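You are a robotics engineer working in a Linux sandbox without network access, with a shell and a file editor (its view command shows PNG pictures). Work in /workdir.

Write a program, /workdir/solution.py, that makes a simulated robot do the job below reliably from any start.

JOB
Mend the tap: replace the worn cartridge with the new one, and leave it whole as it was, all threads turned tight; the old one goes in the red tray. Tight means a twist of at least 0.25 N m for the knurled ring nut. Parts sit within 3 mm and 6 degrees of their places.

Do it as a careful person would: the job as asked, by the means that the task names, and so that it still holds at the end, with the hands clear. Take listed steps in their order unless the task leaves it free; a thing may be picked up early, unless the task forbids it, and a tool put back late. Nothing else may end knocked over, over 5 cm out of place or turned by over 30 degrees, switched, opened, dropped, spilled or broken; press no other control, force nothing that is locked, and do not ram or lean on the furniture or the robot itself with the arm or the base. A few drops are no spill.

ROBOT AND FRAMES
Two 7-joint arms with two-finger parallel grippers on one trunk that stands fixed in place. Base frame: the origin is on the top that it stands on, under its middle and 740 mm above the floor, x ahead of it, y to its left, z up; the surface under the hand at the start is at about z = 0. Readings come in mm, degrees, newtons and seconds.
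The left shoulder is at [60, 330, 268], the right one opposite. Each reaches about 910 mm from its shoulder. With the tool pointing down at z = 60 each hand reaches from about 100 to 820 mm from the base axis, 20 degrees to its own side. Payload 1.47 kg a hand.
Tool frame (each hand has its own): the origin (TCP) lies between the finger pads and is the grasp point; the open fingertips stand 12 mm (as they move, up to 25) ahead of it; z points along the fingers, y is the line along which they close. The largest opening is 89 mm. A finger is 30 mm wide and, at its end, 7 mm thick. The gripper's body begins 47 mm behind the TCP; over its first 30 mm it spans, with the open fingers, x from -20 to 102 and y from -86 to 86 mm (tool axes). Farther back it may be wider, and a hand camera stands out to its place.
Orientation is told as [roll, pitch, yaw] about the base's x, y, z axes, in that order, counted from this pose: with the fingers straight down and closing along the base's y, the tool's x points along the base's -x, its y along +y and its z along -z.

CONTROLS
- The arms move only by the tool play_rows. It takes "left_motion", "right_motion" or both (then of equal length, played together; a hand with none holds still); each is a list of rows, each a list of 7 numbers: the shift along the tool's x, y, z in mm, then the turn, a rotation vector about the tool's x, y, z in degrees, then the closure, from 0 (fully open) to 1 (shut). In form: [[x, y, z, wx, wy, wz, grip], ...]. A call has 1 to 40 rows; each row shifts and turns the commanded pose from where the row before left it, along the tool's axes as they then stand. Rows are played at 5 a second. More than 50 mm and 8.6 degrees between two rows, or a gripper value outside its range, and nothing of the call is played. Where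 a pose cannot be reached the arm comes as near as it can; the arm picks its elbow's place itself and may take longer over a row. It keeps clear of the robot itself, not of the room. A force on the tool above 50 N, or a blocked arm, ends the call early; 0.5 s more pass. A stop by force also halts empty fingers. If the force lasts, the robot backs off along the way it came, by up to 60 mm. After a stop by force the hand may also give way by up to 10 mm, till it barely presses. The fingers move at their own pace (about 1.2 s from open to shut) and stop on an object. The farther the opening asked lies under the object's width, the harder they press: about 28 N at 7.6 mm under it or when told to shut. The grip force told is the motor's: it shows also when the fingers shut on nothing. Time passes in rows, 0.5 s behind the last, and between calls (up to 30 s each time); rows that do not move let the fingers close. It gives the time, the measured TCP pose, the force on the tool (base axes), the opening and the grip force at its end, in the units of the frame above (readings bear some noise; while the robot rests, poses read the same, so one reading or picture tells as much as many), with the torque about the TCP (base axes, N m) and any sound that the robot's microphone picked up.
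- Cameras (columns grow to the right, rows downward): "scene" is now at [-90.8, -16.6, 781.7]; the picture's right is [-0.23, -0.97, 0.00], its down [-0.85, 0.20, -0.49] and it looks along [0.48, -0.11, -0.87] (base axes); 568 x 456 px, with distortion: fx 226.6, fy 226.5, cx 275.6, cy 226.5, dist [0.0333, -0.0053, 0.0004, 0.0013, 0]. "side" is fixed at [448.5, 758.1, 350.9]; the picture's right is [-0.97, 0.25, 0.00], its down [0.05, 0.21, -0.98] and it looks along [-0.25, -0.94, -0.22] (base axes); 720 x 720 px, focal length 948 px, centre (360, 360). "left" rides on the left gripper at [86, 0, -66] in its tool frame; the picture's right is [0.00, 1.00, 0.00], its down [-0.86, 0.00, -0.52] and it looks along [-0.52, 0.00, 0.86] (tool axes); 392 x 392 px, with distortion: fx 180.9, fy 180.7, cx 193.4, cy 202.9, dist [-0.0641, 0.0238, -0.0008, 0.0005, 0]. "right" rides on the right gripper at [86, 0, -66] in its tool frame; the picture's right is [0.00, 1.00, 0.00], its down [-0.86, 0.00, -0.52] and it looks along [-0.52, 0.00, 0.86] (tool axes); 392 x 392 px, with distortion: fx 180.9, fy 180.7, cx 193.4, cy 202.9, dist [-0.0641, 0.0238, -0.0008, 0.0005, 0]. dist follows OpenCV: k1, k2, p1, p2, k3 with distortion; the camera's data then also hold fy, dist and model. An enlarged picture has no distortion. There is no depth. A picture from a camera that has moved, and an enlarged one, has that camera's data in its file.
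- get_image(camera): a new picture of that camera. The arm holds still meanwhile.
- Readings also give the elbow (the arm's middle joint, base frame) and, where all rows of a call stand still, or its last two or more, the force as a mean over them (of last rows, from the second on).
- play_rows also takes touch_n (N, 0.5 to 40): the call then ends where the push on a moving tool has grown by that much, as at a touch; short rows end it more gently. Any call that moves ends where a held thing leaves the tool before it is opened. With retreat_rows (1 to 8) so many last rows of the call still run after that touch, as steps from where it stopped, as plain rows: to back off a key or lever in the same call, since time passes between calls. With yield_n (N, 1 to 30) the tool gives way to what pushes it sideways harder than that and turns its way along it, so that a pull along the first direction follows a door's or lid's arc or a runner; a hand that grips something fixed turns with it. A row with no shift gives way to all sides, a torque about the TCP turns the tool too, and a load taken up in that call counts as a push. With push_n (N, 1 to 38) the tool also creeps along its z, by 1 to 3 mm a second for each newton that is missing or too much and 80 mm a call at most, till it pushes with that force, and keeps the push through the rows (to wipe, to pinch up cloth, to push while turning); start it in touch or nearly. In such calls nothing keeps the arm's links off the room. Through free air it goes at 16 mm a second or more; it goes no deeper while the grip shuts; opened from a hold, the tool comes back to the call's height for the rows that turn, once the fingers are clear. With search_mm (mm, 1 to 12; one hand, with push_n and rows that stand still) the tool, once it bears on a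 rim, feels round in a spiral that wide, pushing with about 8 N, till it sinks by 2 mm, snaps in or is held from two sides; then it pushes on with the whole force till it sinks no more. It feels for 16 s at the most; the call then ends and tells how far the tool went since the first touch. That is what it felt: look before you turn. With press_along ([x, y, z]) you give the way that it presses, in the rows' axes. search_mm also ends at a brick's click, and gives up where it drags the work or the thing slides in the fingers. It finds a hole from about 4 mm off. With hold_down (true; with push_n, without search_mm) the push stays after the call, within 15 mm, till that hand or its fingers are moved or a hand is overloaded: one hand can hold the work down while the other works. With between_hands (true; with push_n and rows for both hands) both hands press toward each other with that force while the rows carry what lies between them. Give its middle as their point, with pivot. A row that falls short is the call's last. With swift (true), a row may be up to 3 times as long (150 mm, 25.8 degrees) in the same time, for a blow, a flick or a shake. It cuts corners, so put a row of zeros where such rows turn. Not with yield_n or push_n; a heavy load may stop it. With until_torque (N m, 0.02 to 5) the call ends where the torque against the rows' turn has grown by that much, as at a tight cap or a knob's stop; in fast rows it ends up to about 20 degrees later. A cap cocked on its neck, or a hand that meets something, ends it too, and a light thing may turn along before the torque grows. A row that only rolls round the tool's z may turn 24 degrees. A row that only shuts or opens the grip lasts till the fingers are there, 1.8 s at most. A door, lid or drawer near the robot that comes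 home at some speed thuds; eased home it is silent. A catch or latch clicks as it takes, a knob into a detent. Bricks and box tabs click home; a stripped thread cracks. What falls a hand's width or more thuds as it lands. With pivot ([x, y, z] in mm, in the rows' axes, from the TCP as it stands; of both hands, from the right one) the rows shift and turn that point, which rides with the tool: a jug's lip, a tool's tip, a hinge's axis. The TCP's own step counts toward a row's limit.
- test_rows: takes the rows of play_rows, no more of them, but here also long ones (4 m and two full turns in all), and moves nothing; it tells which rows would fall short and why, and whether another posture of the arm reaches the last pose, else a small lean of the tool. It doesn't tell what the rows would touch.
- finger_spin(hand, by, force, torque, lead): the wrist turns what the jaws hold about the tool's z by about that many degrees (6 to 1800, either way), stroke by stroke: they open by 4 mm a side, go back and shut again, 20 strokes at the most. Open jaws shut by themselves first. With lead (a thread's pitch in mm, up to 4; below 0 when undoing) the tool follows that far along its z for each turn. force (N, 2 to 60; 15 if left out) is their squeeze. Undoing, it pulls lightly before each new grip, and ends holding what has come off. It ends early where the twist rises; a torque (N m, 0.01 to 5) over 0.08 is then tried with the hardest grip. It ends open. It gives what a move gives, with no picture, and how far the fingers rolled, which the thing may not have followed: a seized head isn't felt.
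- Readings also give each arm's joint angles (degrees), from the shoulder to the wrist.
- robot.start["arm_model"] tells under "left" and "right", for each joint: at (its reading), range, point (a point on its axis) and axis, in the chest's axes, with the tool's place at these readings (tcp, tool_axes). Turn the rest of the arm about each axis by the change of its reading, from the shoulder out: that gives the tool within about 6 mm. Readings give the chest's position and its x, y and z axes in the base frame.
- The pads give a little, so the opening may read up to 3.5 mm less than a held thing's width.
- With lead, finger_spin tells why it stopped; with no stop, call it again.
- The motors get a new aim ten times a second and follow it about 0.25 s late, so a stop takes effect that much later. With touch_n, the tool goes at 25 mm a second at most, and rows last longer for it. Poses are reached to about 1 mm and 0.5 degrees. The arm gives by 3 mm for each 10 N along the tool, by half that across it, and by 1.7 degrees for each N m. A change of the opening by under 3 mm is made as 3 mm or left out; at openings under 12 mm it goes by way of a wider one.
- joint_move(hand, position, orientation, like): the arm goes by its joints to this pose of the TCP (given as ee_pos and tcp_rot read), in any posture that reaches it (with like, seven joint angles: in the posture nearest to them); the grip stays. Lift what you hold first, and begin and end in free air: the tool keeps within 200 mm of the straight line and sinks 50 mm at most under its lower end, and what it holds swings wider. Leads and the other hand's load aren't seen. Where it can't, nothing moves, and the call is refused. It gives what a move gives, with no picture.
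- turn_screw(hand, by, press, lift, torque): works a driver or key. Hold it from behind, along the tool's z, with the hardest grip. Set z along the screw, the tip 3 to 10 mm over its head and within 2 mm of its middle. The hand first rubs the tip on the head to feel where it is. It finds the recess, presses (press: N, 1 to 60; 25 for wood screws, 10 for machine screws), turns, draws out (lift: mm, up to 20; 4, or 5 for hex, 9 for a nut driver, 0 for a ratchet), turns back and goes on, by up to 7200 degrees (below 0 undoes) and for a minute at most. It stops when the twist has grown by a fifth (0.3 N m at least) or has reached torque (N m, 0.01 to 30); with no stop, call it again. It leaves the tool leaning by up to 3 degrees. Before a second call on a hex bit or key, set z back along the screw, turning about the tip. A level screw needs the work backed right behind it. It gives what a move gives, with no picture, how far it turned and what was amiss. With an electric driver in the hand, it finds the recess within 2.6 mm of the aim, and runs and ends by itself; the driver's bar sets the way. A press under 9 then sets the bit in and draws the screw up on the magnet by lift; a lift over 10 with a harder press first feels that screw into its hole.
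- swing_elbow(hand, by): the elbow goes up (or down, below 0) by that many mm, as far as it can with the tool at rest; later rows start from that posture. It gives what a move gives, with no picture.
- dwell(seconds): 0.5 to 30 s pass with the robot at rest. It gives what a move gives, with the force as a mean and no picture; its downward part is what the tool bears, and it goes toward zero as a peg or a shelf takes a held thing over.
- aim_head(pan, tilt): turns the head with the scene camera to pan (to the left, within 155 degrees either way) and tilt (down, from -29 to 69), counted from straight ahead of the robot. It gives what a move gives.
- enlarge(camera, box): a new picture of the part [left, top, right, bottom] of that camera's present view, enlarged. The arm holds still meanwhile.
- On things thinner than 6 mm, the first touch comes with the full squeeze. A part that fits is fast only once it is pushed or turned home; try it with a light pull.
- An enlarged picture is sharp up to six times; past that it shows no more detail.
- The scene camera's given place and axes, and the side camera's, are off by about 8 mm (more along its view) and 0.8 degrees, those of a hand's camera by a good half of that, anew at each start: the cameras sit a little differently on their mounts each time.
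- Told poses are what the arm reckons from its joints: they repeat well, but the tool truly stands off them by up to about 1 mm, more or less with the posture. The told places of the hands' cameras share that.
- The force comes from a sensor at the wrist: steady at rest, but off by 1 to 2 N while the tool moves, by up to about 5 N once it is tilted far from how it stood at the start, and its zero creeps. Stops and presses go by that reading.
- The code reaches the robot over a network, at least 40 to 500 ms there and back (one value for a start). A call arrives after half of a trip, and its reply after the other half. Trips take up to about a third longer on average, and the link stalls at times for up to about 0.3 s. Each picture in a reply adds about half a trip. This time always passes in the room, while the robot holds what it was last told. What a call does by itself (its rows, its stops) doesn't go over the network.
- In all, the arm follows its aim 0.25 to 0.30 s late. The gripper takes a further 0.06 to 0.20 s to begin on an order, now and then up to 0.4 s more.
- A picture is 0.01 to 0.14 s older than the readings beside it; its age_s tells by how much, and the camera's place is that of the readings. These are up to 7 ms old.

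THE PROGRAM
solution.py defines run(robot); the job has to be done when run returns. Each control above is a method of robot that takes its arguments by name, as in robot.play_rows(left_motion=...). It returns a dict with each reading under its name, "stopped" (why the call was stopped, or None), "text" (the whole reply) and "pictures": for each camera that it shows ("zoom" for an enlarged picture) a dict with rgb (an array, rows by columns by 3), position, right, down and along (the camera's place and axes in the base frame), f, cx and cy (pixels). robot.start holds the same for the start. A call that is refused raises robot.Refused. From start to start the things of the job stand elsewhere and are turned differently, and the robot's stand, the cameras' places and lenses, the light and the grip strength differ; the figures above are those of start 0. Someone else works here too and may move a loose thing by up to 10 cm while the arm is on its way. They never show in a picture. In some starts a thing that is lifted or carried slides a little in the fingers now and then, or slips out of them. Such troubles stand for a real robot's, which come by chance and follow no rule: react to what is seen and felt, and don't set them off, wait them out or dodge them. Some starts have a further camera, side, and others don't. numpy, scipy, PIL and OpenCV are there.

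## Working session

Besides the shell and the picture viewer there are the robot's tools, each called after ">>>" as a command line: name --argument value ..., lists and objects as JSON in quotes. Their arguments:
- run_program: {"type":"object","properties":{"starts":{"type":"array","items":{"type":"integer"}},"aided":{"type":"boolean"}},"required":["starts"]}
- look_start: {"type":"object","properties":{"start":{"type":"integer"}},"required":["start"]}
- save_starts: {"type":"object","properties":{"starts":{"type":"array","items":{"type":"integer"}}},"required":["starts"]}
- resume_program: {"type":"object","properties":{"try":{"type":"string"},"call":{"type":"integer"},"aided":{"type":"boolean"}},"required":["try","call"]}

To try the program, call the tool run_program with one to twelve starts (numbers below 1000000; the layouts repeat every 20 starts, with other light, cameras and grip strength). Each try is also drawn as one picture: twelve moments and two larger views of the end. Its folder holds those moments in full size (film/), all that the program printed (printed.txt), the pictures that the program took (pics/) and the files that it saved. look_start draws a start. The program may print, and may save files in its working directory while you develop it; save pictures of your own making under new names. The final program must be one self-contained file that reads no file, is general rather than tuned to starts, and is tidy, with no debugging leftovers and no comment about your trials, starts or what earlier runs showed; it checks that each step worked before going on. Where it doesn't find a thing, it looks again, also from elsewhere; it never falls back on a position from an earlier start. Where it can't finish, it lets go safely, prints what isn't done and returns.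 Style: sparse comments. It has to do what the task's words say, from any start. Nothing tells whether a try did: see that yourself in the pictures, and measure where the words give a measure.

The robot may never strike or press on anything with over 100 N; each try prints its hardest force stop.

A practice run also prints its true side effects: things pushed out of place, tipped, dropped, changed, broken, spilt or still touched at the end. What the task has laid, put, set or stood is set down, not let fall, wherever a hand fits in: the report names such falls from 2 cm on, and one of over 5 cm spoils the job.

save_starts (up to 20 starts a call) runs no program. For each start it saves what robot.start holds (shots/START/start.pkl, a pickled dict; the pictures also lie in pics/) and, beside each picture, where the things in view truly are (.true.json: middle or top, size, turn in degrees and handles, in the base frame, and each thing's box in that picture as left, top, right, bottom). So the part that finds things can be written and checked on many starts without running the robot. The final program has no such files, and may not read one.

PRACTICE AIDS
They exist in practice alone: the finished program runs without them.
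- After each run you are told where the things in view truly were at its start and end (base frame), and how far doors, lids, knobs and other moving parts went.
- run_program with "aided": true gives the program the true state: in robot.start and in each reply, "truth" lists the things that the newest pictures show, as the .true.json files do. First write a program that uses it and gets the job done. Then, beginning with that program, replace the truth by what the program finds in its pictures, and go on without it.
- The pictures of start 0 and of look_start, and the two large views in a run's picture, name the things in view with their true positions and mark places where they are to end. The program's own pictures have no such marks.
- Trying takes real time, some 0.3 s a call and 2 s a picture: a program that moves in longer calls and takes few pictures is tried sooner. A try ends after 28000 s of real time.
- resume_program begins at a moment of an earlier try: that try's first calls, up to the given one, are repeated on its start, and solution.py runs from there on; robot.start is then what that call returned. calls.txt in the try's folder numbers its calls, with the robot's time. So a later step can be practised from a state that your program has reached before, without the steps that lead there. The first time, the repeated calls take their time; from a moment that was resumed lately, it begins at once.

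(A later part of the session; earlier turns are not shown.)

>>> run_program --starts '[0,1,2,3,4,5,6,7,8,9]' --aided true

```text
start 0: the program ran to its end; ended at 298 s after 218 calls; force stops 0; side effects: tp cartridge is still touched; picture: runs/019_start0/film.png
truly, at the start (base frame, mm): new cartridge middle [206.0, 86.0, 39.0], turned -69.0 degrees; chrome dome middle [320.0, 50.0, 122.0], turned -90.0 degrees; mixer lever middle [286.0, 50.0, 158.0], turned -90.0 degrees; worn cartridge middle [318.0, 50.0, 121.0], turned -90.0 degrees; scrap top [225.0, -128.0, 4.0], turned 38.0 degrees; leaflet middle [570.0, 41.0, 133.0], turned -90.0 degrees; red tray middle [225.0, -128.0, 13.0], turned 38.0 degrees
truly, at the end (base frame, mm): new cartridge middle [207.0, 88.0, 272.0], turned -69.0 degrees; knurled ring nut middle [440.0, -250.0, 9.0], turned -168.0 degrees; chrome dome middle [321.0, -250.0, 17.0], turned -141.0 degrees; mixer lever middle [378.0, -137.0, 14.0], turned -177.0 degrees; worn cartridge middle [224.0, -128.0, 43.0], turned -90.0 degrees; scrap top [225.0, -128.0, 4.0], turned 38.0 degrees; red tray middle [225.0, -128.0, 13.0], turned 38.0 degrees; leaflet middle [570.0, 41.0, 133.0], turned -90.0 degrees
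new cartridge: it has to be gripped anew to turn its lug
Stopped: no recovery yet. Not done: fit the new cartridge, tighten the ring nut, snap the dome on, snap the lever on.

start 1: the program ran to its end; ended at 1 s after 2 calls; force stops 0; side effects: none; picture: runs/019_start1/film.png
truly, at the start (base frame, mm): new cartridge middle [393.0, 35.0, 39.0], turned 47.0 degrees; chrome dome middle [220.0, 150.0, 122.0], turned -90.0 degrees; mixer lever middle [186.0, 150.0, 158.0], turned -90.0 degrees; worn cartridge middle [218.0, 150.0, 121.0], turned -90.0 degrees; scrap top [271.0, -191.0, 4.0], turned -107.0 degrees; leaflet middle [462.0, 320.0, 133.0], turned -106.0 degrees; red tray middle [271.0, -191.0, 13.0], turned -107.0 degrees
truly, at the end (base frame, mm): new cartridge middle [393.0, 35.0, 39.0], turned 47.0 degrees; chrome dome middle [220.0, 150.0, 122.0], turned -90.0 degrees; mixer lever middle [186.0, 150.0, 158.0], turned -90.0 degrees; worn cartridge middle [218.0, 150.0, 121.0], turned -90.0 degrees; scrap top [271.0, -191.0, 4.0], turned -107.0 degrees; leaflet middle [462.0, 320.0, 133.0], turned -106.0 degrees; red tray middle [271.0, -191.0, 13.0], turned -107.0 degrees
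Stopped: -0.0011261261261261701 is not a number from 0 to 1. Not done: take the lever off, take the dome off, unscrew the ring nut, put the worn cartridge in the tray, fit the new cartridge, tighten the ring nut, snap the dome on, snap the lever on.

start 2: the program ran to its end; ended at 311 s after 211 calls; force stops 0; side effects: none; picture: runs/019_start2/film.png
truly, at the start (base frame, mm): new cartridge middle [202.0, -14.0, 39.0], turned 87.0 degrees; chrome dome middle [170.0, 200.0, 122.0], turned -90.0 degrees; mixer lever middle [136.0, 200.0, 158.0], turned -90.0 degrees; scrap top [173.0, -155.0, 4.0], turned -76.0 degrees; leaflet middle [413.0, 230.0, 133.0], turned -89.0 degrees
truly, at the end (base frame, mm): new cartridge middle [202.0, -14.0, 39.0], turned 87.0 degrees; knurled ring nut middle [289.0, -60.0, 9.0], turned 160.0 degrees; chrome dome middle [210.0, 40.0, 17.0], turned -108.0 degrees; mixer lever middle [-105.0, 201.0, 14.0], turned 128.0 degrees; worn cartridge middle [174.0, -155.0, 43.0], turned 150.0 degrees; scrap top [173.0, -155.0, 4.0], turned -76.0 degrees; red tray middle [173.0, -155.0, 13.0], turned -76.0 degrees

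start 3: the program ran to its end; ended at 1 s after 2 calls; force stops 0; side effects: none; picture: runs/019_start3/film.png
truly, at the start (base frame, mm): new cartridge middle [249.0, 61.0, 39.0], turned -167.0 degrees; chrome dome middle [170.0, 150.0, 122.0], turned -90.0 degrees; mixer lever middle [136.0, 150.0, 158.0], turned -90.0 degrees; scrap top [257.0, -53.0, 4.0], turned -102.0 degrees; red tray middle [257.0, -53.0, 13.0], turned -102.0 degrees; leaflet middle [445.0, 312.0, 133.0], turned -70.0 degrees
truly, at the end (base frame, mm): new cartridge middle [249.0, 61.0, 39.0], turned -167.0 degrees; chrome dome middle [170.0, 150.0, 122.0], turned -90.0 degrees; mixer lever middle [136.0, 150.0, 158.0], turned -90.0 degrees; scrap top [257.0, -53.0, 4.0], turned -102.0 degrees; red tray middle [257.0, -53.0, 13.0], turned -102.0 degrees; leaflet middle [445.0, 312.0, 133.0], turned -70.0 degrees
Stopped: -0.0011261261261261701 is not a number from 0 to 1. Not done: take the lever off, take the dome off, unscrew the ring nut, put the worn cartridge in the tray, fit the new cartridge, tighten the ring nut, snap the dome on, snap the lever on.

start 4: the program ran to its end; ended at 295 s after 214 calls; force stops 0; side effects: tp nut is still touched; picture: runs/019_start4/film.png
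truly, at the start (base frame, mm): new cartridge middle [249.0, 113.0, 39.0], turned 60.0 degrees; chrome dome middle [320.0, 50.0, 122.0], turned -90.0 degrees; mixer lever middle [286.0, 50.0, 158.0], turned -90.0 degrees; worn cartridge middle [318.0, 50.0, 121.0], turned -90.0 degrees; scrap top [386.0, -154.0, 4.0], turned -135.0 degrees; red tray middle [386.0, -154.0, 13.0], turned -135.0 degrees; leaflet middle [631.0, 95.0, 133.0], turned -100.0 degrees
truly, at the end (base frame, mm): new cartridge middle [249.0, 113.0, 39.0], turned 60.0 degrees; knurled ring nut middle [320.0, 51.0, 285.0], turned 110.0 degrees; chrome dome middle [321.0, -289.0, 17.0], turned -142.0 degrees; mixer lever middle [229.0, -80.0, 14.0], turned -158.0 degrees; worn cartridge middle [319.0, 50.0, 121.0], turned -90.0 degrees; scrap top [386.0, -154.0, 4.0], turned -135.0 degrees; red tray middle [386.0, -154.0, 13.0], turned -135.0 degrees; leaflet middle [631.0, 95.0, 133.0], turned -100.0 degrees
ring nut: the hand has no room
Stopped: no recovery yet. Not done: unscrew the ring nut, put the worn cartridge in the tray, fit the new cartridge, tighten the ring nut, snap the dome on, snap the lever on.

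start 5: the program ran to its end; ended at 0 s after 2 calls; force stops 0; side effects: none; picture: runs/019_start5/film.png
truly, at the start (base frame, mm): new cartridge middle [218.0, 40.0, 39.0], turned -81.0 degrees; chrome dome middle [170.0, 150.0, 122.0], turned -90.0 degrees; mixer lever middle [136.0, 150.0, 158.0], turned -90.0 degrees; scrap top [188.0, -78.0, 4.0], turned -126.0 degrees; leaflet middle [435.0, 241.0, 133.0], turned -76.0 degrees; red tray middle [188.0, -78.0, 13.0], turned -126.0 degrees; contact glue tube middle [490.0, 660.0, 75.0], turned -99.0 degrees
truly, at the end (base frame, mm): new cartridge middle [218.0, 40.0, 39.0], turned -81.0 degrees; chrome dome middle [170.0, 150.0, 122.0], turned -90.0 degrees; mixer lever middle [136.0, 150.0, 158.0], turned -90.0 degrees; scrap top [188.0, -78.0, 4.0], turned -126.0 degrees; leaflet middle [435.0, 241.0, 133.0], turned -76.0 degrees; red tray middle [188.0, -78.0, 13.0], turned -126.0 degrees; contact glue tube middle [490.0, 660.0, 75.0], turned -99.0 degrees
Stopped: -0.0011261261261261701 is not a number from 0 to 1. Not done: take the lever off, take the dome off, unscrew the ring nut, put the worn cartridge in the tray, fit the new cartridge, tighten the ring nut, snap the dome on, snap the lever on.

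start 6: the program ran to its end; ended at 396 s after 278 calls; force stops 0; side effects: none; picture: runs/019_start6/film.png
truly, at the start (base frame, mm): new cartridge middle [293.0, -21.0, 39.0], turned -7.0 degrees; chrome dome middle [220.0, 150.0, 122.0], turned -90.0 degrees; mixer lever middle [186.0, 150.0, 158.0], turned -90.0 degrees; scrap top [277.0, -179.0, 4.0], turned -69.0 degrees; leaflet middle [492.0, 273.0, 133.0], turned -74.0 degrees; contact glue tube middle [540.0, 660.0, 75.0], turned -99.0 degrees; red tray middle [277.0, -179.0, 13.0], turned -69.0 degrees
truly, at the end (base frame, mm): new cartridge middle [218.0, 150.0, 121.0], turned -90.0 degrees; knurled ring nut middle [200.0, -50.0, 9.0], turned 145.0 degrees; chrome dome middle [381.0, -30.0, 17.0], turned -93.0 degrees; mixer lever middle [351.0, 99.0, 14.0], turned -160.0 degrees; worn cartridge middle [276.0, -181.0, 43.0], turned -30.0 degrees; scrap top [277.0, -179.0, 4.0], turned -69.0 degrees; red tray middle [277.0, -179.0, 13.0], turned -69.0 degrees
ring nut: stopped in row 5 (left hand): the held thing left the tool; the commanded pose is now the measured one
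Stopped: no recovery yet. Not done: tighten the ring nut, snap the dome on, snap the lever on.

start 7: the program ran to its end; ended at 313 s after 228 calls; force stops 0; side effects: tp worn is still touched; picture: runs/019_start7/film.png
truly, at the start (base frame, mm): new cartridge middle [267.0, 181.0, 39.0], turned -100.0 degrees; chrome dome middle [170.0, 150.0, 122.0], turned -90.0 degrees; mixer lever middle [136.0, 150.0, 158.0], turned -90.0 degrees; scrap top [52.0, -175.0, 4.0], turned -61.0 degrees; leaflet middle [504.0, 131.0, 133.0], turned -88.0 degrees
truly, at the end (base frame, mm): new cartridge middle [267.0, 181.0, 39.0], turned -100.0 degrees; knurled ring nut middle [271.0, -10.0, 9.0], turned -28.0 degrees; chrome dome middle [311.0, 89.0, 17.0], turned -74.0 degrees; mixer lever middle [180.0, -39.0, 14.0], turned -161.0 degrees; worn cartridge middle [170.0, 149.0, 272.0], turned -90.0 degrees; scrap top [52.0, -175.0, 4.0], turned -61.0 degrees; leaflet middle [504.0, 131.0, 133.0], turned -88.0 degrees
worn cartridge: the hand has no room
Stopped: no recovery yet. Not done: put the worn cartridge in the tray, fit the new cartridge, tighten the ring nut, snap the dome on, snap the lever on.

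start 8: the program ran to its end; ended at 128 s after 100 calls; force stops 0; side effects: none; picture: runs/019_start8/film.png
truly, at the start (base frame, mm): new cartridge middle [165.0, 116.0, 39.0], turned -72.0 degrees; chrome dome middle [270.0, 250.0, 122.0], turned -90.0 degrees; mixer lever middle [236.0, 250.0, 158.0], turned -90.0 degrees; worn cartridge middle [268.0, 250.0, 121.0], turned -90.0 degrees; scrap top [357.0, 55.0, 4.0], turned -83.0 degrees; leaflet middle [511.0, 395.0, 133.0], turned -87.0 degrees; red tray middle [357.0, 55.0, 13.0], turned -83.0 degrees
truly, at the end (base frame, mm): new cartridge middle [165.0, 116.0, 39.0], turned -72.0 degrees; knurled ring nut middle [270.0, 250.0, 117.0], turned -90.0 degrees; chrome dome middle [410.0, -32.0, 17.0], turned 122.0 degrees; mixer lever middle [217.0, 1.0, 14.0], turned -155.0 degrees; worn cartridge middle [268.0, 250.0, 121.0], turned -90.0 degrees; scrap top [357.0, 55.0, 4.0], turned -83.0 degrees; red tray middle [357.0, 55.0, 13.0], turned -83.0 degrees; leaflet middle [511.0, 395.0, 133.0], turned -87.0 degrees
dome: stopped in row 4 (left hand): the held thing left the tool; the commanded pose is now the measured one
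Stopped: no recovery yet. Not done: take the dome off, unscrew the ring nut, put the worn cartridge in the tray, fit the new cartridge, tighten the ring nut, snap the dome on, snap the lever on.

start 9: the program ran to its end; ended at 393 s after 261 calls; force stops 0; side effects: none; picture: runs/019_start9/film.png
truly, at the start (base frame, mm): new cartridge middle [257.0, 39.0, 39.0], turned -165.0 degrees; chrome dome middle [320.0, 150.0, 122.0], turned -90.0 degrees; mixer lever middle [286.0, 150.0, 158.0], turned -90.0 degrees; worn cartridge middle [318.0, 150.0, 121.0], turned -90.0 degrees; scrap top [264.0, -150.0, 4.0], turned -85.0 degrees; leaflet middle [561.0, 299.0, 133.0], turned -107.0 degrees; contact glue tube middle [640.0, 660.0, 75.0], turned -99.0 degrees; red tray middle [264.0, -150.0, 13.0], turned -85.0 degrees
truly, at the end (base frame, mm): new cartridge middle [318.0, 150.0, 121.0], turned -90.0 degrees; knurled ring nut middle [520.0, -51.0, 9.0], turned -137.0 degrees; chrome dome middle [420.0, -110.0, 17.0], turned -111.0 degrees; mixer lever middle [388.0, -3.0, 14.0], turned -104.0 degrees; worn cartridge middle [264.0, -150.0, 43.0], turned -62.0 degrees; scrap top [264.0, -150.0, 4.0], turned -85.0 degrees; leaflet middle [561.0, 299.0, 133.0], turned -107.0 degrees; red tray middle [264.0, -150.0, 13.0], turned -85.0 degrees
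new cartridge: the hand has no room
Stopped: no recovery yet. Not done: fit the new cartridge, tighten the ring nut, snap the dome on, snap the lever on.
```

```bash
cd /workdir; for s in 0 2 4 6 7 8 9; do echo "=== $s"; grep -E "lay_out|calibrate" runs/019_start$s/log.txt | cut -c1-230; tail -9 runs/019_start$s/log.txt | cut -c1-260; done
```

```text
=== 0
  lay_out  views 3 tap (array([318.,  46.,   0.]), 180) [-2. -4.] tray [ 226.7 -130.7    0. ] [ 1.7 -2.7] leaflet [472.  42.   0.] [-2.  1.] new None None 
  lay_out  views 4 tap (array([318.5,  50.5,   0. ]), 180) [-1.5  0.5] tray [ 226.7 -130.7    0. ] [ 1.7 -2.7] leaflet [476.  42.   0.] [2. 1.] new [220.  96.   0.] [14. 10.] 
  calibrate  error [-0.5  1.4 -1.7 -0.4  0.1  0.1] tap [319.8  49.8   0. ] 180.0 [-0.2 -0.2] [17s]
  lay_out  views 4 tap (array([319.8,  49.8,   0. ]), 180) [-0.2 -0.2] tray [ 224. -134.    0.] [-1. -6.] leaflet [476.  40.   0.] [ 2. -1.] new [216.  94.   0.] [10.  8.] 
      sight new cartridge [0.49] [207.4  86.6   0. ] -159.0 err [0.  0.1 0. ] 0.0deg 
    grasp new cartridge #215 t=294 at [206.6  86.8  67.5  95.6   0.2] F=[-0.3 -0.1  0.2] w=21.2 
      sight new cartridge [0.55] [206.8  86.2  40.5] -159.0 err [-0.6 -0.3  0.5] 0.0deg 
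      sight new cartridge [0.54] [206.8  86.5  40.3] -159.0 err [-0.6 -0.1  0.3] 0.0deg 
    inspect new cartridge hold [ -0.3  -0.1 -67.5] 105.4 err [-0.6 -0.1  0.3] 0.0deg 
  mount RAISED Mishap('it has to be gripped anew to turn its lug') #217 t=296 at [207.2  87.  107.8  95.6   0.2] F=[-0.3 -0.3 -0.1] w=21.2 []
!! new cartridge: it has to be gripped anew to turn its lug
  recover RAISED GiveUp('no recovery yet') #217 t=296 at [207.2  87.  107.8  95.6   0.2] F=[-0.3 -0.3 -0.1] w=21.2 []
!! Stopped: no recovery yet. Not done: fit the new cartridge, tighten the ring nut, snap the dome on, snap the lever on.
=== 2
  lay_out  views 3 tap (array([174., 186.,   0.]), 174) [  4. -14.] tray [ 176.7 -156.7    0. ] [ 3.7 -1.7] leaflet [324. 234.   0.] [6.9 9. ] new [201.3 -13.3   0. ] [-0.7  0.7] 
  calibrate  error [  7.2  -2.1 -12.4   0.1   0.2  -0.2] tap [170.1 200.2   0. ] -179.7 [0.1 0.2] [22s]
  lay_out  views 3 tap (array([170.1, 200.2,   0. ]), -180) [0.1 0.2] tray [ 174. -158.    0.] [ 1. -3.] leaflet [316. 234.   0.] [-1.1  9. ] new None None 
    self.take(part)
    ~~~~~~~~~^^^^^^
  File "solution.py", line 1033, in outer
    r = inner(self, *a, **k)
  File "solution.py", line 756, in take
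    arm, on_tap = self.arm, self.on_tap(part.pose.origin)
                                        ^^^^^^^^^^^^^^^^
AttributeError: 'NoneType' object has no attribute 'origin'

=== 4
  lay_out  views 3 tap (array([320.,  50.,   0.]), 180) [0. 0.] tray [ 389.3 -157.3    0. ] [ 3.3 -3.3] leaflet [540. 110.   0.] [ 3.8 -0. ] new [238. 108.   0.] [-11.  -5.] 
  calibrate  error [-2.5 -0.9  4.3 -0.2 -0.   0.1] tap [320.   50.2   0. ] 180.0 [0.  0.2] [22s]
  lay_out  views 3 tap (array([320. ,  50.2,   0. ]), 180) [0.  0.2] tray [ 390. -156.    0.] [ 4. -2.] leaflet [540. 108.   0.] [ 3.8 -2. ] new [240. 108.   0.] [-9. -5.] 
   #209 test_rows ['left hand would fall short: row 6, 7 (row 6: the arm is stretched; short by 23.0 mm and 0.0 degrees; another posture of the arm reaches the last pose)']
   #210 test_rows ['left hand would fall short: row 4, 5, 6, 7 (row 4: the arm is stretched; short by 24.0 mm and 0.0 degrees; another posture of the arm reaches the last pose)']
   #211 test_rows ['left hand would fall short: row 5, 6 (row 5: the arm is stretched; short by 21.0 mm and 8.0 degrees; another posture of the arm reaches the last pose)']
   #212 test_rows ['left hand would fall short: row 8, 9 (row 8: the arm is stretched; short by 21.0 mm and 0.0 degrees; another posture of the arm reaches the last pose)']
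   #213 test_rows ['left hand would fall short: row 4, 5, 6, 7, 8, 9 (row 4: the arm is stretched; short by 29.0 mm and 0.0 degrees; another posture of the arm reaches the last pose)']
    approach RAISED Mishap('the hand has no room') #213 t=282 at [321.   50.4 198.1 213.1   0. ] F=[ 0.1  0.  -0.4] w=45.1 []
!! ring nut: the hand has no room
  recover RAISED GiveUp('no recovery yet') #213 t=282 at [321.   50.4 198.1 213.1   0. ] F=[ 0.1  0.  -0.4] w=45.1 []
!! Stopped: no recovery yet. Not done: unscrew the ring nut, put the worn cartridge in the tray, fit the new cartridge, tighten the ring nut, snap the dome on, snap the lever on.
=== 6
  lay_out  views 3 tap (array([224., 144.,   0.]), 180) [ 4. -6.] tray [ 276.7 -181.3    0. ] [-0.3 -2.3] leaflet [408. 238.   0.] [ 7.3 -5.3] new [292. -16.   0.] [-1.  5.] 
  calibrate  error [ 3.1 -2.  -4.3 -0.1  0.3  0.2] tap [220.1 149.9   0. ] 179.7 [ 0.1 -0.1] [21s]
  lay_out  views 3 tap (array([220.1, 149.9,   0. ]), 180) [ 0.1 -0.1] tray [ 277.3 -182.7    0. ] [ 0.3 -3.7] leaflet [404. 250.   0.] [4.7 1.8] new [284. -18.   0.] [-9.  3.] 
transfer new cartridge #267 t=379 at [219.7 150.  205.   -0.2   0. ] F=[ 0.8 -0.9 -0.3] w=40.7 [62s]
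      approach ring nut [199.8 -50.6  24.   95.1   0. ] strain -15 room 41 q [ 34.6   2.2  35.2 141.6  -2.2  36.4 -13.4] 
      sight ring nut [0.89] [199.7 -50.7   0. ] 50.1 err [-0.3  0.3  0. ] 
    grasp ring nut #276 t=393 at [200.  -50.9  24.   95.1  -0.3] F=[ 0.6 -1.1 -0.4] w=45.2 
   #277 play_rows ['stopped in row 5 (left hand): the held thing left the tool; the commanded pose is now the measured one']
  take RAISED Mishap('stopped in row 5 (left hand): the held thing left the tool; the commanded pose is now the measured one') #277 t=394 at [199.8 -50.2  53.8  95.1  -0.2] F=[ 0.6 -1.  -0.5] w=22.0 [0.89]
!! ring nut: stopped in row 5 (left hand): the held thing left the tool; the commanded pose is now the measured one
  recover RAISED GiveUp('no recovery yet') #277 t=394 at [199.8 -50.2  53.8  95.1  -0.2] F=[ 0.6 -1.  -0.5] w=22.0 []
!! Stopped: no recovery yet. Not done: tighten the ring nut, snap the dome on, snap the lever on.
=== 7
  lay_out  views 3 tap (array([170.7, 145.3,   0. ]), 174) [ 0.7 -4.7] tray [  48.  -177.1    0. ] [-4.  -2.1] leaflet [412. 126.   0.] [3.9 0. ] new [265.6 172.8   0. ] [-1.4 -8.2] 
  calibrate  error [ 3.9 -4.3 -1.1 -0.3  0.1 -0.1] tap [169.6 150.3   0. ] 179.5 [-0.4  0.3] [23s]
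  lay_out  views 3 tap (array([169.6, 150.3,   0. ]), 180) [-0.4  0.3] tray [  49.3 -177.3    0. ] [-2.7 -2.3] leaflet [408. 128.   0.] [-0.1  2. ] new [268. 172.   0.] [ 1. -9.] 
   #223 test_rows ['left hand would fall short: row 6, 7, 8 (row 6: the arm would meet the other arm; short by 67.0 mm and 0.0 degrees; no clear posture reaches the last pose from here; it does with the tool turned by [-11.0, -11.0, 0.0] degrees abou']
   #224 test_rows ['left hand would fall short: row 4, 5, 6, 7, 8, 9 (row 4: the arm would meet the other arm; short by 11.0 mm and 0.0 degrees; no clear posture reaches the last pose from here; it does with the tool turned by [-11.0, -11.0, 0.0] deg']
   #225 test_rows ['left hand would fall short: row 5, 6, 7 (row 5: the arm would meet the other arm; short by 31.0 mm and 1.0 degrees; no clear posture reaches the last pose from here; it does with the tool turned by [-11.0, -11.0, 0.0] degrees abou']
   #226 test_rows ['left hand would fall short: row 5, 6, 7 (row 5: the arm would meet the other arm; short by 31.0 mm and 0.0 degrees; no clear posture reaches the last pose from here; it does with the tool turned by [-11.0, -11.0, 0.0] degrees abou']
   #227 test_rows ['left hand would fall short: row 4, 5, 6, 7, 8 (row 4: the arm would meet the other arm; short by 11.0 mm and 0.0 degrees; no clear posture reaches the last pose from here; it does with the tool turned by [-11.0, -11.0, 0.0] degree']
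    approach RAISED Mishap('the hand has no room') #227 t=305 at [171.5 148.9 198.9 119.7   0. ] F=[ 0.2  0.2 -0.6] w=22.0 []
!! worn cartridge: the hand has no room
  recover RAISED GiveUp('no recovery yet') #227 t=305 at [171.5 148.9 198.9 119.7   0. ] F=[ 0.2  0.2 -0.6] w=22.0 []
!! Stopped: no recovery yet. Not done: put the worn cartridge in the tray, fit the new cartridge, tighten the ring nut, snap the dome on, snap the lever on.
=== 8
  lay_out  views 3 tap (array([268., 236.,   0.]), 174) [ -2. -14.] tray [356.  54.   0.] [-1. -1.] leaflet [404. 390.   0.] [-11.1   0. ] new [184. 108.   0.] [19. -8.] 
  calibrate  error [-0.5  4.4 -2.8 -0.9 -0.1 -0.1] tap [270.5 249.6   0. ] -179.9 [ 0.5 -0.4] [21s]
  lay_out  views 3 tap (array([270.5, 249.6,   0. ]), -180) [ 0.5 -0.4] tray [358.  54.   0.] [ 1. -1.] leaflet [420. 394.   0.] [4.9 4. ] new [172. 108.   0.] [ 7. -8.] 
    bear  to 139.5 dF [-0.2  0.1 -0.5] #94 t=118 at [271.8 249.2 139.7 165.2   0.1] F=[-0.2  0.4  0.2] w=52.5 
      sight dome [0.63] [272.2 249.  174.6] -179.9 err [ 1.2 -1.   0.6] 
      sight dome [0.63] [271.9 249.1 174.2] -179.9 err [ 0.9 -0.9  0.2] 
    inspect dome hold [ -0.5   0.  -26.5] 14.9 err [ 0.9 -0.9  0.2] 
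   #99 play_rows ['heard: thud', 'stopped in row 4 (left hand): the held thing left the tool; the commanded pose is now the measured one']
    approach RAISED Mishap('stopped in row 4 (left hand): the held thing left the tool; the commanded pose is now the measured one') #99 t=127 at [490.5  49.7 148.1 177.   -0.3] F=[0.3 0.7 0.5] w=14.1 []
!! dome: stopped in row 4 (left hand): the held thing left the tool; the commanded pose is now the measured one
  recover RAISED GiveUp('no recovery yet') #99 t=127 at [490.5  49.7 148.1 177.   -0.3] F=[0.3 0.7 0.5] w=14.1 []
!! Stopped: no recovery yet. Not done: take the dome off, unscrew the ring nut, put the worn cartridge in the tray, fit the new cartridge, tighten the ring nut, snap the dome on, snap the lever on.
=== 9
  lay_out  views 3 tap (array([320., 144.,   0.]), 180) [ 0. -6.] tray [ 266. -150.    0.] [2. 0.] leaflet [476. 330.   0.] [6.3 1.3] new [252.  30.   0.] [-5. -9.] 
  calibrate  error [  2.3  -0.1 -10.   -0.   -0.2  -0.1] tap [320.8 149.9   0. ] -179.7 [ 0.8 -0.1] [19s]
  lay_out  views 3 tap (array([320.8, 149.9,   0. ]), -180) [ 0.8 -0.1] tray [ 266. -154.    0.] [ 2. -4.] leaflet [476. 334.   0.] [6.3 5.3] new [252.  32.   0.] [-5. -7.] 
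    bear  to 148.5 dF [-1.1  0.9  6.1] #242 t=367 at [321.4 149.6 148.6  -0.1   0.3] F=[-1.3  0.7  6. ] w=21.9 [19s]
    release new cartridge #244 t=370 at [321.  150.  150.1  -0.1   0.2] F=[-0.1 -0.2  0.1] w=40.8 
      bear  to 180.8 dF [-5.3  4.6 27.2] #256 t=387 at [321.9 150.2 184.4   0.   -0.7] F=[-5.3  4.4 27.2] w=0.0 
   #257 play_rows ['stopped in row 3 (left hand): the held thing left the tool; the commanded pose is now the measured one']
    press new cartridge #259 t=391 at [321.9 150.5 195.    0.   -0.7] F=[-0.1 -0.1  0. ] w=40.8 [16s]
      approach RAISED Mishap('the hand has no room') #260 t=392 at [321.7 150.3 205.5   0.   -0.7] F=[ 0.2  0.  -0.3] w=40.8 []
!! new cartridge: the hand has no room
  recover RAISED GiveUp('no recovery yet') #260 t=392 at [321.7 150.3 205.5   0.   -0.7] F=[ 0.2  0.  -0.3] w=40.8 []
!! Stopped: no recovery yet. Not done: fit the new cartridge, tighten the ring nut, snap the dome on, snap the lever on.
```

```bash
cd /workdir; grep -A12 "pull old" runs/014_start7/log.txt | cut -c1-330; grep "test_rows" runs/019_start7/log.txt | cut -c1-170; for s in 0 2 4 6 7 8 9; do echo "=== $s"; grep -E "approach" runs/019_start$s/log.txt | cut -c1-150; done
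```

```text
pull old k=11 peak=35.7 moved=10.3: t=246.4 pos=[159.3 151.2 150.6] rpy=[ 3.3  1.9 -9. ] cz=161.9 F=[  2.8  18.9 -19. ] T=[0.2  0.18 0.25] w=43.5 gf=26.5  ['stops so far: 1, the hardest at 90 N']
!!LOST worn cartridge: t=247.4 pos=[160.5 149.4 161.3] rpy=[ 3.7  1.  -9.6] cz=161.3 F=[ 0.6 14.9  5.5] T=[ 0.32 -0.1   0.06] w=20.3 gf=27.6  ['stops so far: 1, the hardest at 90 N', 'stopped in row 1 (left hand): the held thing left the tool; the commanded pose is now the measured one']
!!travel: t=250.0 pos=[129.7  58.7 278.2] rpy=[ 2.   0.4 -7.4] cz=326.3 F=[0.2 0.6 0.2] T=[-0.08  0.02 -0.01] w=0.0 gf=22.7  ["left hand out of reach, approached as far as the arm can: row 3 (row 3: the arm would meet the robot's body; short by 9.0 mm and 0.0 degrees)", 'stops so far: 1, the hardest at 90 N']
!!short: t=251.3 pos=[131.5  63.3 187.3] rpy=[ 2.   0.9 -7.8] cz=120.0 F=[ 0.2 -0.2  0. ] T=[0.02 0.01 0.  ] w=0.0 gf=22.0  ['left hand out of reach, approached as far as the arm can: row 3 (row 3: joint 2, 7 at its end (1 is at the shoulder); short by 13.0 mm and 0.0 degrees)', 'stops so far: 1, the hardest at 90 N']
worn cartridge: in hand [-38.    85.73 101.3 ] yaw 9 tilt 1
!!short: t=254.1 pos=[132.5  64.2 184.2] rpy=[ 2.   0.9 -7.8] cz=85.0 F=[0.  0.2 0.1] T=[-0.03 -0.01 -0.01] w=0.0 gf=23.0  ['left hand out of reach, approached as far as the arm can: row 1 (row 1: joint 2, 7 at its end (1 is at the shoulder); short by 31.0 mm and 0.0 degrees)', 'stops so far: 1, the hardest at 90 N']
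worn cartridge: in hand [-37.    84.83  98.2 ] yaw 9 tilt 1 0.0
  down at 177.8 expected 71
!!EXC ^^^
  File "solution.py", line 127, in look
    z = zoom(robot, "left", pic, P, half); rec["zoom"] = z["pictures"]["zoom"]; T.update(truth(z))
  File "solution.py", line 70, in zoom
    return robot.enlarge(camera=cam, box=[int(u - h), int(v - h), int(u + h), int(v + h)])
   #197 test_rows ['left hand would fall short: row 5, 6, 7 (row 5: the arm would meet the other arm; short by 35.0 mm and 6.0 degrees; no clear posture reaches the last 
   #198 test_rows ['left hand would fall short: row 6, 7, 8 (row 6: the arm would meet the other arm; short by 33.0 mm and 0.0 degrees; no clear posture reaches the last 
   #199 test_rows ['left hand would fall short: row 4, 5, 6, 7, 8, 9 (row 4: the arm would meet the other arm; short by 11.0 mm and 0.0 degrees; no clear posture reaches 
   #200 test_rows ['left hand would fall short: row 5, 6, 7 (row 5: the arm would meet the other arm; short by 33.0 mm and 11.0 degrees; no clear posture reaches the last
   #201 test_rows ['left hand would fall short: row 4, 5, 6, 7, 8, 9, 10 (row 4: the arm would meet the other arm; short by 11.0 mm and 0.0 degrees; no clear posture reac
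   #202 test_rows ['left hand would fall short: row 5, 6, 7 (row 5: the arm would meet the other arm; short by 37.0 mm and 5.0 degrees; no clear posture reaches the last 
   #203 test_rows ['left hand would fall short: row 6, 7, 8 (row 6: the arm would meet the other arm; short by 36.0 mm and 0.0 degrees; no clear posture reaches the last 
   #204 test_rows ['left hand would fall short: row 4, 5, 6, 7, 8, 9 (row 4: the arm would meet the other arm; short by 11.0 mm and 0.0 degrees; no clear posture reaches 
   #205 test_rows ['left hand would fall short: row 5, 6, 7 (row 5: the arm would meet the other arm; short by 74.0 mm and 19.0 degrees; no clear posture reaches the last
   #206 test_rows ['left hand would fall short: row 4, 5, 6, 7, 8, 9 (row 4: the arm would meet the other arm; short by 11.0 mm and 0.0 degrees; no clear posture reaches 
   #207 test_rows ['left hand would fall short: row 5, 6, 7 (row 5: the arm would meet the other arm; short by 29.0 mm and 9.0 degrees; no clear posture reaches the last 
   #208 test_rows ['left hand would fall short: row 4, 5, 6, 7, 8, 9, 10 (row 4: the arm would meet the other arm; short by 11.0 mm and 0.0 degrees; no clear posture reac
   #209 test_rows ['left hand would fall short: row 5, 6, 7 (row 5: the arm would meet the other arm; short by 34.0 mm and 13.0 degrees; no clear posture reaches the last
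   #210 test_rows ['left hand would fall short: row 4, 5, 6, 7, 8, 9, 10 (row 4: the arm would meet the other arm; short by 11.0 mm and 0.0 degrees; no clear posture reac
   #211 test_rows ['left hand would fall short: row 5, 6, 7 (row 5: the arm would meet the other arm; short by 28.0 mm and 6.0 degrees; no clear posture reaches the last 
   #212 test_rows ['left hand would fall short: row 6, 7, 8 (row 6: the arm would meet the other arm; short by 25.0 mm and 0.0 degrees; no clear posture reaches the last 
   #213 test_rows ['left hand would fall short: row 4, 5, 6, 7, 8, 9 (row 4: the arm would meet the other arm; short by 11.0 mm and 0.0 degrees; no clear posture reaches 
   #214 test_rows ['left hand would fall short: row 5, 6, 7 (row 5: the arm would meet the other arm; short by 21.0 mm and 5.0 degrees; no clear posture reaches the last 
   #215 test_rows ['left hand would fall short: row 7, 8, 9 (row 7: the arm would meet the other arm; short by 24.0 mm and 0.0 degrees; no clear posture reaches the last 
   #216 test_rows ['left hand would fall short: row 4, 5, 6, 7, 8, 9, 10 (row 4: the arm would meet the other arm; short by 11.0 mm and 0.0 degrees; no clear posture reac
   #217 test_rows ['left hand would fall short: row 5, 6, 7 (row 5: the arm would meet the other arm; short by 34.0 mm and 3.0 degrees; no clear posture reaches the last 
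   #218 test_rows ['left hand would fall short: row 5, 6, 7 (row 5: the arm would meet the other arm; short by 35.0 mm and 0.0 degrees; no clear posture reaches the last 
   #219 test_rows ['left hand would fall short: row 4, 5, 6, 7, 8 (row 4: the arm would meet the other arm; short by 11.0 mm and 0.0 degrees; no clear posture reaches the
   #220 test_rows ['left hand would fall short: row 5, 6, 7 (row 5: the arm would meet the other arm; short by 36.0 mm and 15.0 degrees; no clear posture reaches the last
   #221 test_rows ['left hand would fall short: row 4, 5, 6, 7, 8, 9, 10, 11 (row 4: the arm would meet the other arm; short by 11.0 mm and 0.0 degrees; no clear posture 
   #222 test_rows ['left hand would fall short: row 5, 6, 7 (row 5: the arm would meet the other arm; short by 86.0 mm and 18.0 degrees; no clear posture reaches the last
   #223 test_rows ['left hand would fall short: row 6, 7, 8 (row 6: the arm would meet the other arm; short by 67.0 mm and 0.0 degrees; no clear posture reaches the last 
   #224 test_rows ['left hand would fall short: row 4, 5, 6, 7, 8, 9 (row 4: the arm would meet the other arm; short by 11.0 mm and 0.0 degrees; no clear posture reaches 
   #225 test_rows ['left hand would fall short: row 5, 6, 7 (row 5: the arm would meet the other arm; short by 31.0 mm and 1.0 degrees; no clear posture reaches the last 
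   #226 test_rows ['left hand would fall short: row 5, 6, 7 (row 5: the arm would meet the other arm; short by 31.0 mm and 0.0 degrees; no clear posture reaches the last 
   #227 test_rows ['left hand would fall short: row 4, 5, 6, 7, 8 (row 4: the arm would meet the other arm; short by 11.0 mm and 0.0 degrees; no clear posture reaches the
=== 0
      approach lever [319.8  49.8 167.  180.    0. ] strain 47 room 99 q [ 42.  -16.9   4.9 134.4   1.6  62.4  45.8] 
    approach lever [ 380.6 -169.8   23.1   92.6    0. ] strain -30 room 35 q [ 48.2  30.9  10.9  94.6  -6.5  55.2 -26. ] 
      approach dome [319.8  49.8 131.  135.    0. ] strain 2 room 80 q [ 39.2 -14.6   7.7 138.5   2.3  56.    0.6] 
    approach dome [ 320.  -250.4   25.8   84.1    0. ] strain -30 room 49 q [ 54.5  39.4  15.7  81.  -11.2  61.1 -23.8] 
      approach ring nut [319.8  49.8 132.  135.    0. ] strain 2 room 81 q [ 38.  -14.9   8.8 138.7   2.8  55.8   0.3] 
    approach ring nut [ 440.3 -251.1   24.    93.2    0. ] strain -30 room 36 q [ 43.6  57.4  27.6  53.2 -24.   74.1 -20.6] 
      approach worn cartridge [319.8  49.8 149.  135.    0. ] strain 2 room 89 q [ 21.1 -17.4  24.6 136.3   8.2  59.7  -4.3] 
    approach worn cartridge [ 223.5 -133.1   71.2  135.     0. ] strain 26 room 33 q [ 31.8   8.5  40.1 116.9  -6.2  56.5  30.2] 
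      approach new cartridge [173.  168.5 170.  120.    0. ] strain -5 room 86 q [ 43.1 -60.9  11.9 169.5  10.9  71.2 -14.5] 
      approach new cartridge [207.8  85.8  67.   96.    0. ] strain -25 room 10 q [ 47.  -29.3  12.9 161.5   8.3  47.5 -31.2] 
=== 2
      approach lever [170.1 200.2 167.  180.3   0. ] strain 50 room 41 q [ 42.7 -68.7   4.8 163.1   4.5  85.7  44.2] 
    approach lever [210.    0.1  23.4 144.5   0. ] strain 30 room 37 q [ 52.3 -10.4  13.6 148.6   3.3  41.3  27.2] 
    approach lever [-130.   180.3   23.4   38.3    0. ] strain 0 room 88 q [123.3 -40.5  22.1 169.7  18.4  50.2 -13.7] 
      approach dome [170.1 200.2 131.  135.3   0. ] strain 5 room 54 q [ 59.7 -70.7  -8.  169.3  -7.7  81.4  13.8] 
    approach dome [210.   39.7  25.8 117.4   0. ] strain 0 room 43 q [ 70.8 -17.5  -8.6 154.9  -3.6  42.5   2.7] 
      approach ring nut [170.1 200.2 132.  135.3   0. ] strain 5 room 54 q [ 58.3 -69.6  -6.6 169.   -6.3  80.8  12.1] 
    approach ring nut [290.3 -60.1  24.   60.6   0. ] strain -60 room 40 q [ 65.    6.3  -5.3 130.    0.   43.7 -59.7] 
      approach worn cartridge [170.1 200.2 149.  135.3   0. ] strain 5 room 54 q [ 48.4 -69.4   0.4 166.5   0.8  83.    3.8] 
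    approach worn cartridge [ 173.5 -158.    71.4   15.     0. ] strain -88 room 33 q [ 75.1   8.4   2.  114.7  -0.6  56.7 -87.7] 
=== 4
      approach lever [320.   50.2 167.  180.    0. ] strain 47 room 83 q [ 47.3 -16.6  -0.2 134.2   0.   62.4  47.2] 
    approach lever [ 240.1 -109.9   23.3  112.3    0. ] strain -0 room 44 q [ 57.8  10.3  10.2 124.7  -2.7  45.2   2.4] 
      approach dome [320.   50.2 131.  135.    0. ] strain 2 room 76 q [ 47.8 -14.2  -0.7 138.2  -0.2  56.1   2.5] 
    approach dome [ 319.9 -289.4   26.1   82.8    0. ] strain -30 room 40 q [ 62.6  47.4   7.5  66.2  -5.9  66.7 -27.3] [17s]
      approach ring nut [320.   50.2 132.  135.    0. ] strain 2 room 75 q [ 39.6 -14.6   7.2 138.3   2.3  56.3   0.5] 
    approach RAISED Mishap('the hand has no room') #213 t=282 at [321.   50.4 198.1 213.1   0. ] F=[ 0.1  0.  -0.4] w=45.1 []
=== 6
      approach lever [220.1 149.9 167.  179.7   0. ] strain 48 room 108 q [ 30.7 -50.2  14.  155.5  11.3  74.3  36.1] 
    approach lever [360.5  69.4  22.7 109.1   0. ] strain -30 room 31 q [ 36.9  -3.3   4.2 141.6  -0.2  41.4 -29.6] 
      approach dome [220.1 149.9 131.  134.7   0. ] strain 3 room 103 q [ 36.2 -48.   11.2 160.8   8.7  67.   -5. ] 
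    approach dome [380.4 -30.   26.5 131.6   0. ] strain -0 room 34 q [ 32.   11.1  16.8 123.6  -4.3  45.7   3.2] 
      approach ring nut [220.1 149.9 132.  134.7   0. ] strain 3 room 105 q [ 34.8 -48.4  12.6 160.9  10.2  67.1  -5.8] 
    approach ring nut [200.  -51.1  24.   50.2   0. ] strain -60 room 32 q [ 49.8  -2.   20.  139.6   0.8  42.3 -60.7] 
      approach worn cartridge [220.1 149.9 149.  134.7   0. ] strain 3 room 122 q [ 39.6 -48.8   7.4 158.7   6.   69.9  -2.8] 
    approach worn cartridge [ 277.3 -182.8   74.4  195.     0. ] strain 82 room 35 q [ 40.4  21.3  30.5  99.8 -11.7  62.2  89.7] 
      approach new cartridge [241.   56.5 170.  120.    0. ] strain -3 room 58 q [ 35.3 -25.4  20.7 150.2  11.2  54.2 -12.4] 
      approach new cartridge [293. -20.  67.  82.   0.] strain -42 room 31 q [ 37.   -1.2  19.3 136.5   1.   44.6 -42.3] 
    approach new cartridge [219.5 150.  149.4  -0.2   0. ] strain -132 room 103 q [  50.   -47.9   -1.7  160.3   -1.2   67.4 -130.8] 
      approach new cartridge [220.1 149.9 205.   -0.3   0. ] strain -132 room 103 q [  50.8  -48.1   -2.1  159.2   -1.6   68.9 -130.3] 
      approach ring nut [199.8 -50.6  24.   95.1   0. ] strain -15 room 41 q [ 34.6   2.2  35.2 141.6  -2.2  36.4 -13.4] 
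=== 7
      approach lever [169.6 150.3 167.  179.5   0. ] strain 58 room 77 q [ 51.3 -57.    5.7 159.3   4.9  77.8  52.8] 
    approach lever [190.3 -71.3  23.1 108.    0. ] strain -0 room 56 q [ 65.    0.9   7.  136.7  -0.1  42.3   0.3] 
      approach dome [169.6 150.3 131.  119.5   0. ] strain -2 room 47 q [ 60.8 -56.   -2.2 164.8  -1.9  71.4  -0.7] 
    approach dome [310.6  90.2  26.1 136.2   0. ] strain -0 room 36 q [ 51.7 -13.2  -8.2 151.   -2.7  42.4   1.9] 
      approach ring nut [169.6 150.3 132.  119.5   0. ] strain -2 room 50 q [ 58.4 -56.8   0.  165.2   0.1  71.6  -1.8] 
    approach ring nut [269.1 -10.1  24.   61.7   0. ] strain -60 room 40 q [ 57.8  -2.9   0.6 140.9  -0.2  42.2 -59.3] 
      approach worn cartridge [169.6 150.3 149.  119.5   0. ] strain -2 room 69 q [ 47.9 -57.5   8.9 162.2   7.9  75.1  -9.6] 
    approach RAISED Mishap('the hand has no room') #227 t=305 at [171.5 148.9 198.9 119.7   0. ] F=[ 0.2  0.2 -0.6] w=22.0 []
=== 8
      approach lever [270.5 249.6 167.  180.1   0. ] strain 21 room 101 q [  5.2 -54.   12.5 157.5  10.3  76.4  10.2] 
    approach lever [231.  -31.3  23.6 115.3   0. ] strain -0 room 35 q [ 26.3  -4.   38.5 141.2   3.4  41.9  -2.8] 
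      approach dome [270.5 249.6 131.  165.1   0. ] strain 6 room 108 q [  5.5 -53.5  14.1 163.   11.7  70.1  -5. ] 
    approach RAISED Mishap('stopped in row 4 (left hand): the held thing left the tool; the commanded pose is now the measured one') #99 t=127 at [490
=== 9
      approach lever [320.8 149.9 167.  180.3   0. ] strain 35 room 76 q [ 26.3 -30.5   7.4 145.1   4.2  65.4  31.1] 
    approach lever [420.7 -10.1  23.3 166.7   0. ] strain 30 room 46 q [ 29.7  13.8  14.2 120.2  -4.7  46.5  33.3] 
      approach dome [320.8 149.9 131.  150.3   0. ] strain 5 room 58 q [ 26.6 -28.2   7.6 149.6   4.2  58.6   1.6] 
    approach dome [ 420.6 -109.9   26.5  129.3    0. ] strain -0 room 41 q [ 35.6  26.5  17.1 101.8  -9.1  53.    5.4] 
      approach ring nut [320.8 149.9 132.  150.3   0. ] strain 5 room 59 q [ 24.8 -28.5   9.5 149.4   5.1  59.    1.1] 
    approach ring nut [521.6 -50.2  24.  140.5   0. ] strain -0 room 36 q [29.7 31.7 12.  93.6 -7.8 55.4  5.1] 
      approach worn cartridge [320.8 149.9 149.  150.3   0. ] strain 5 room 67 q [ 23.8 -29.4   9.8 147.1   5.5  62.4   0.1] 
    approach worn cartridge [ 266.4 -153.6   71.3  180.     0. ] strain 67 room 34 q [ 35.4  15.5  34.4 108.5 -10.3  59.   73.9] 
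      approach new cartridge [209.  106.5 170.  120.    0. ] strain -4 room 64 q [ 39.1 -39.9  16.7 159.6  12.2  59.6 -14.4] 
      approach new cartridge [258.7  37.   67.  285.    0. ] strain 161 room 27 q [ 19.3 -16.5  36.7 148.6  14.1  45.8 149.9] 
    approach new cartridge [320.8 149.3 148.5   0.2   0. ] strain -145 room 109 q [  57.   -30.3  -20.6  148.5  -11.5   60.8 -134.7] 
      approach RAISED Mishap('the hand has no room') #260 t=392 at [321.7 150.3 205.5   0.   -0.7] F=[ 0.2  0.  -0.3] w=40.8 []
```

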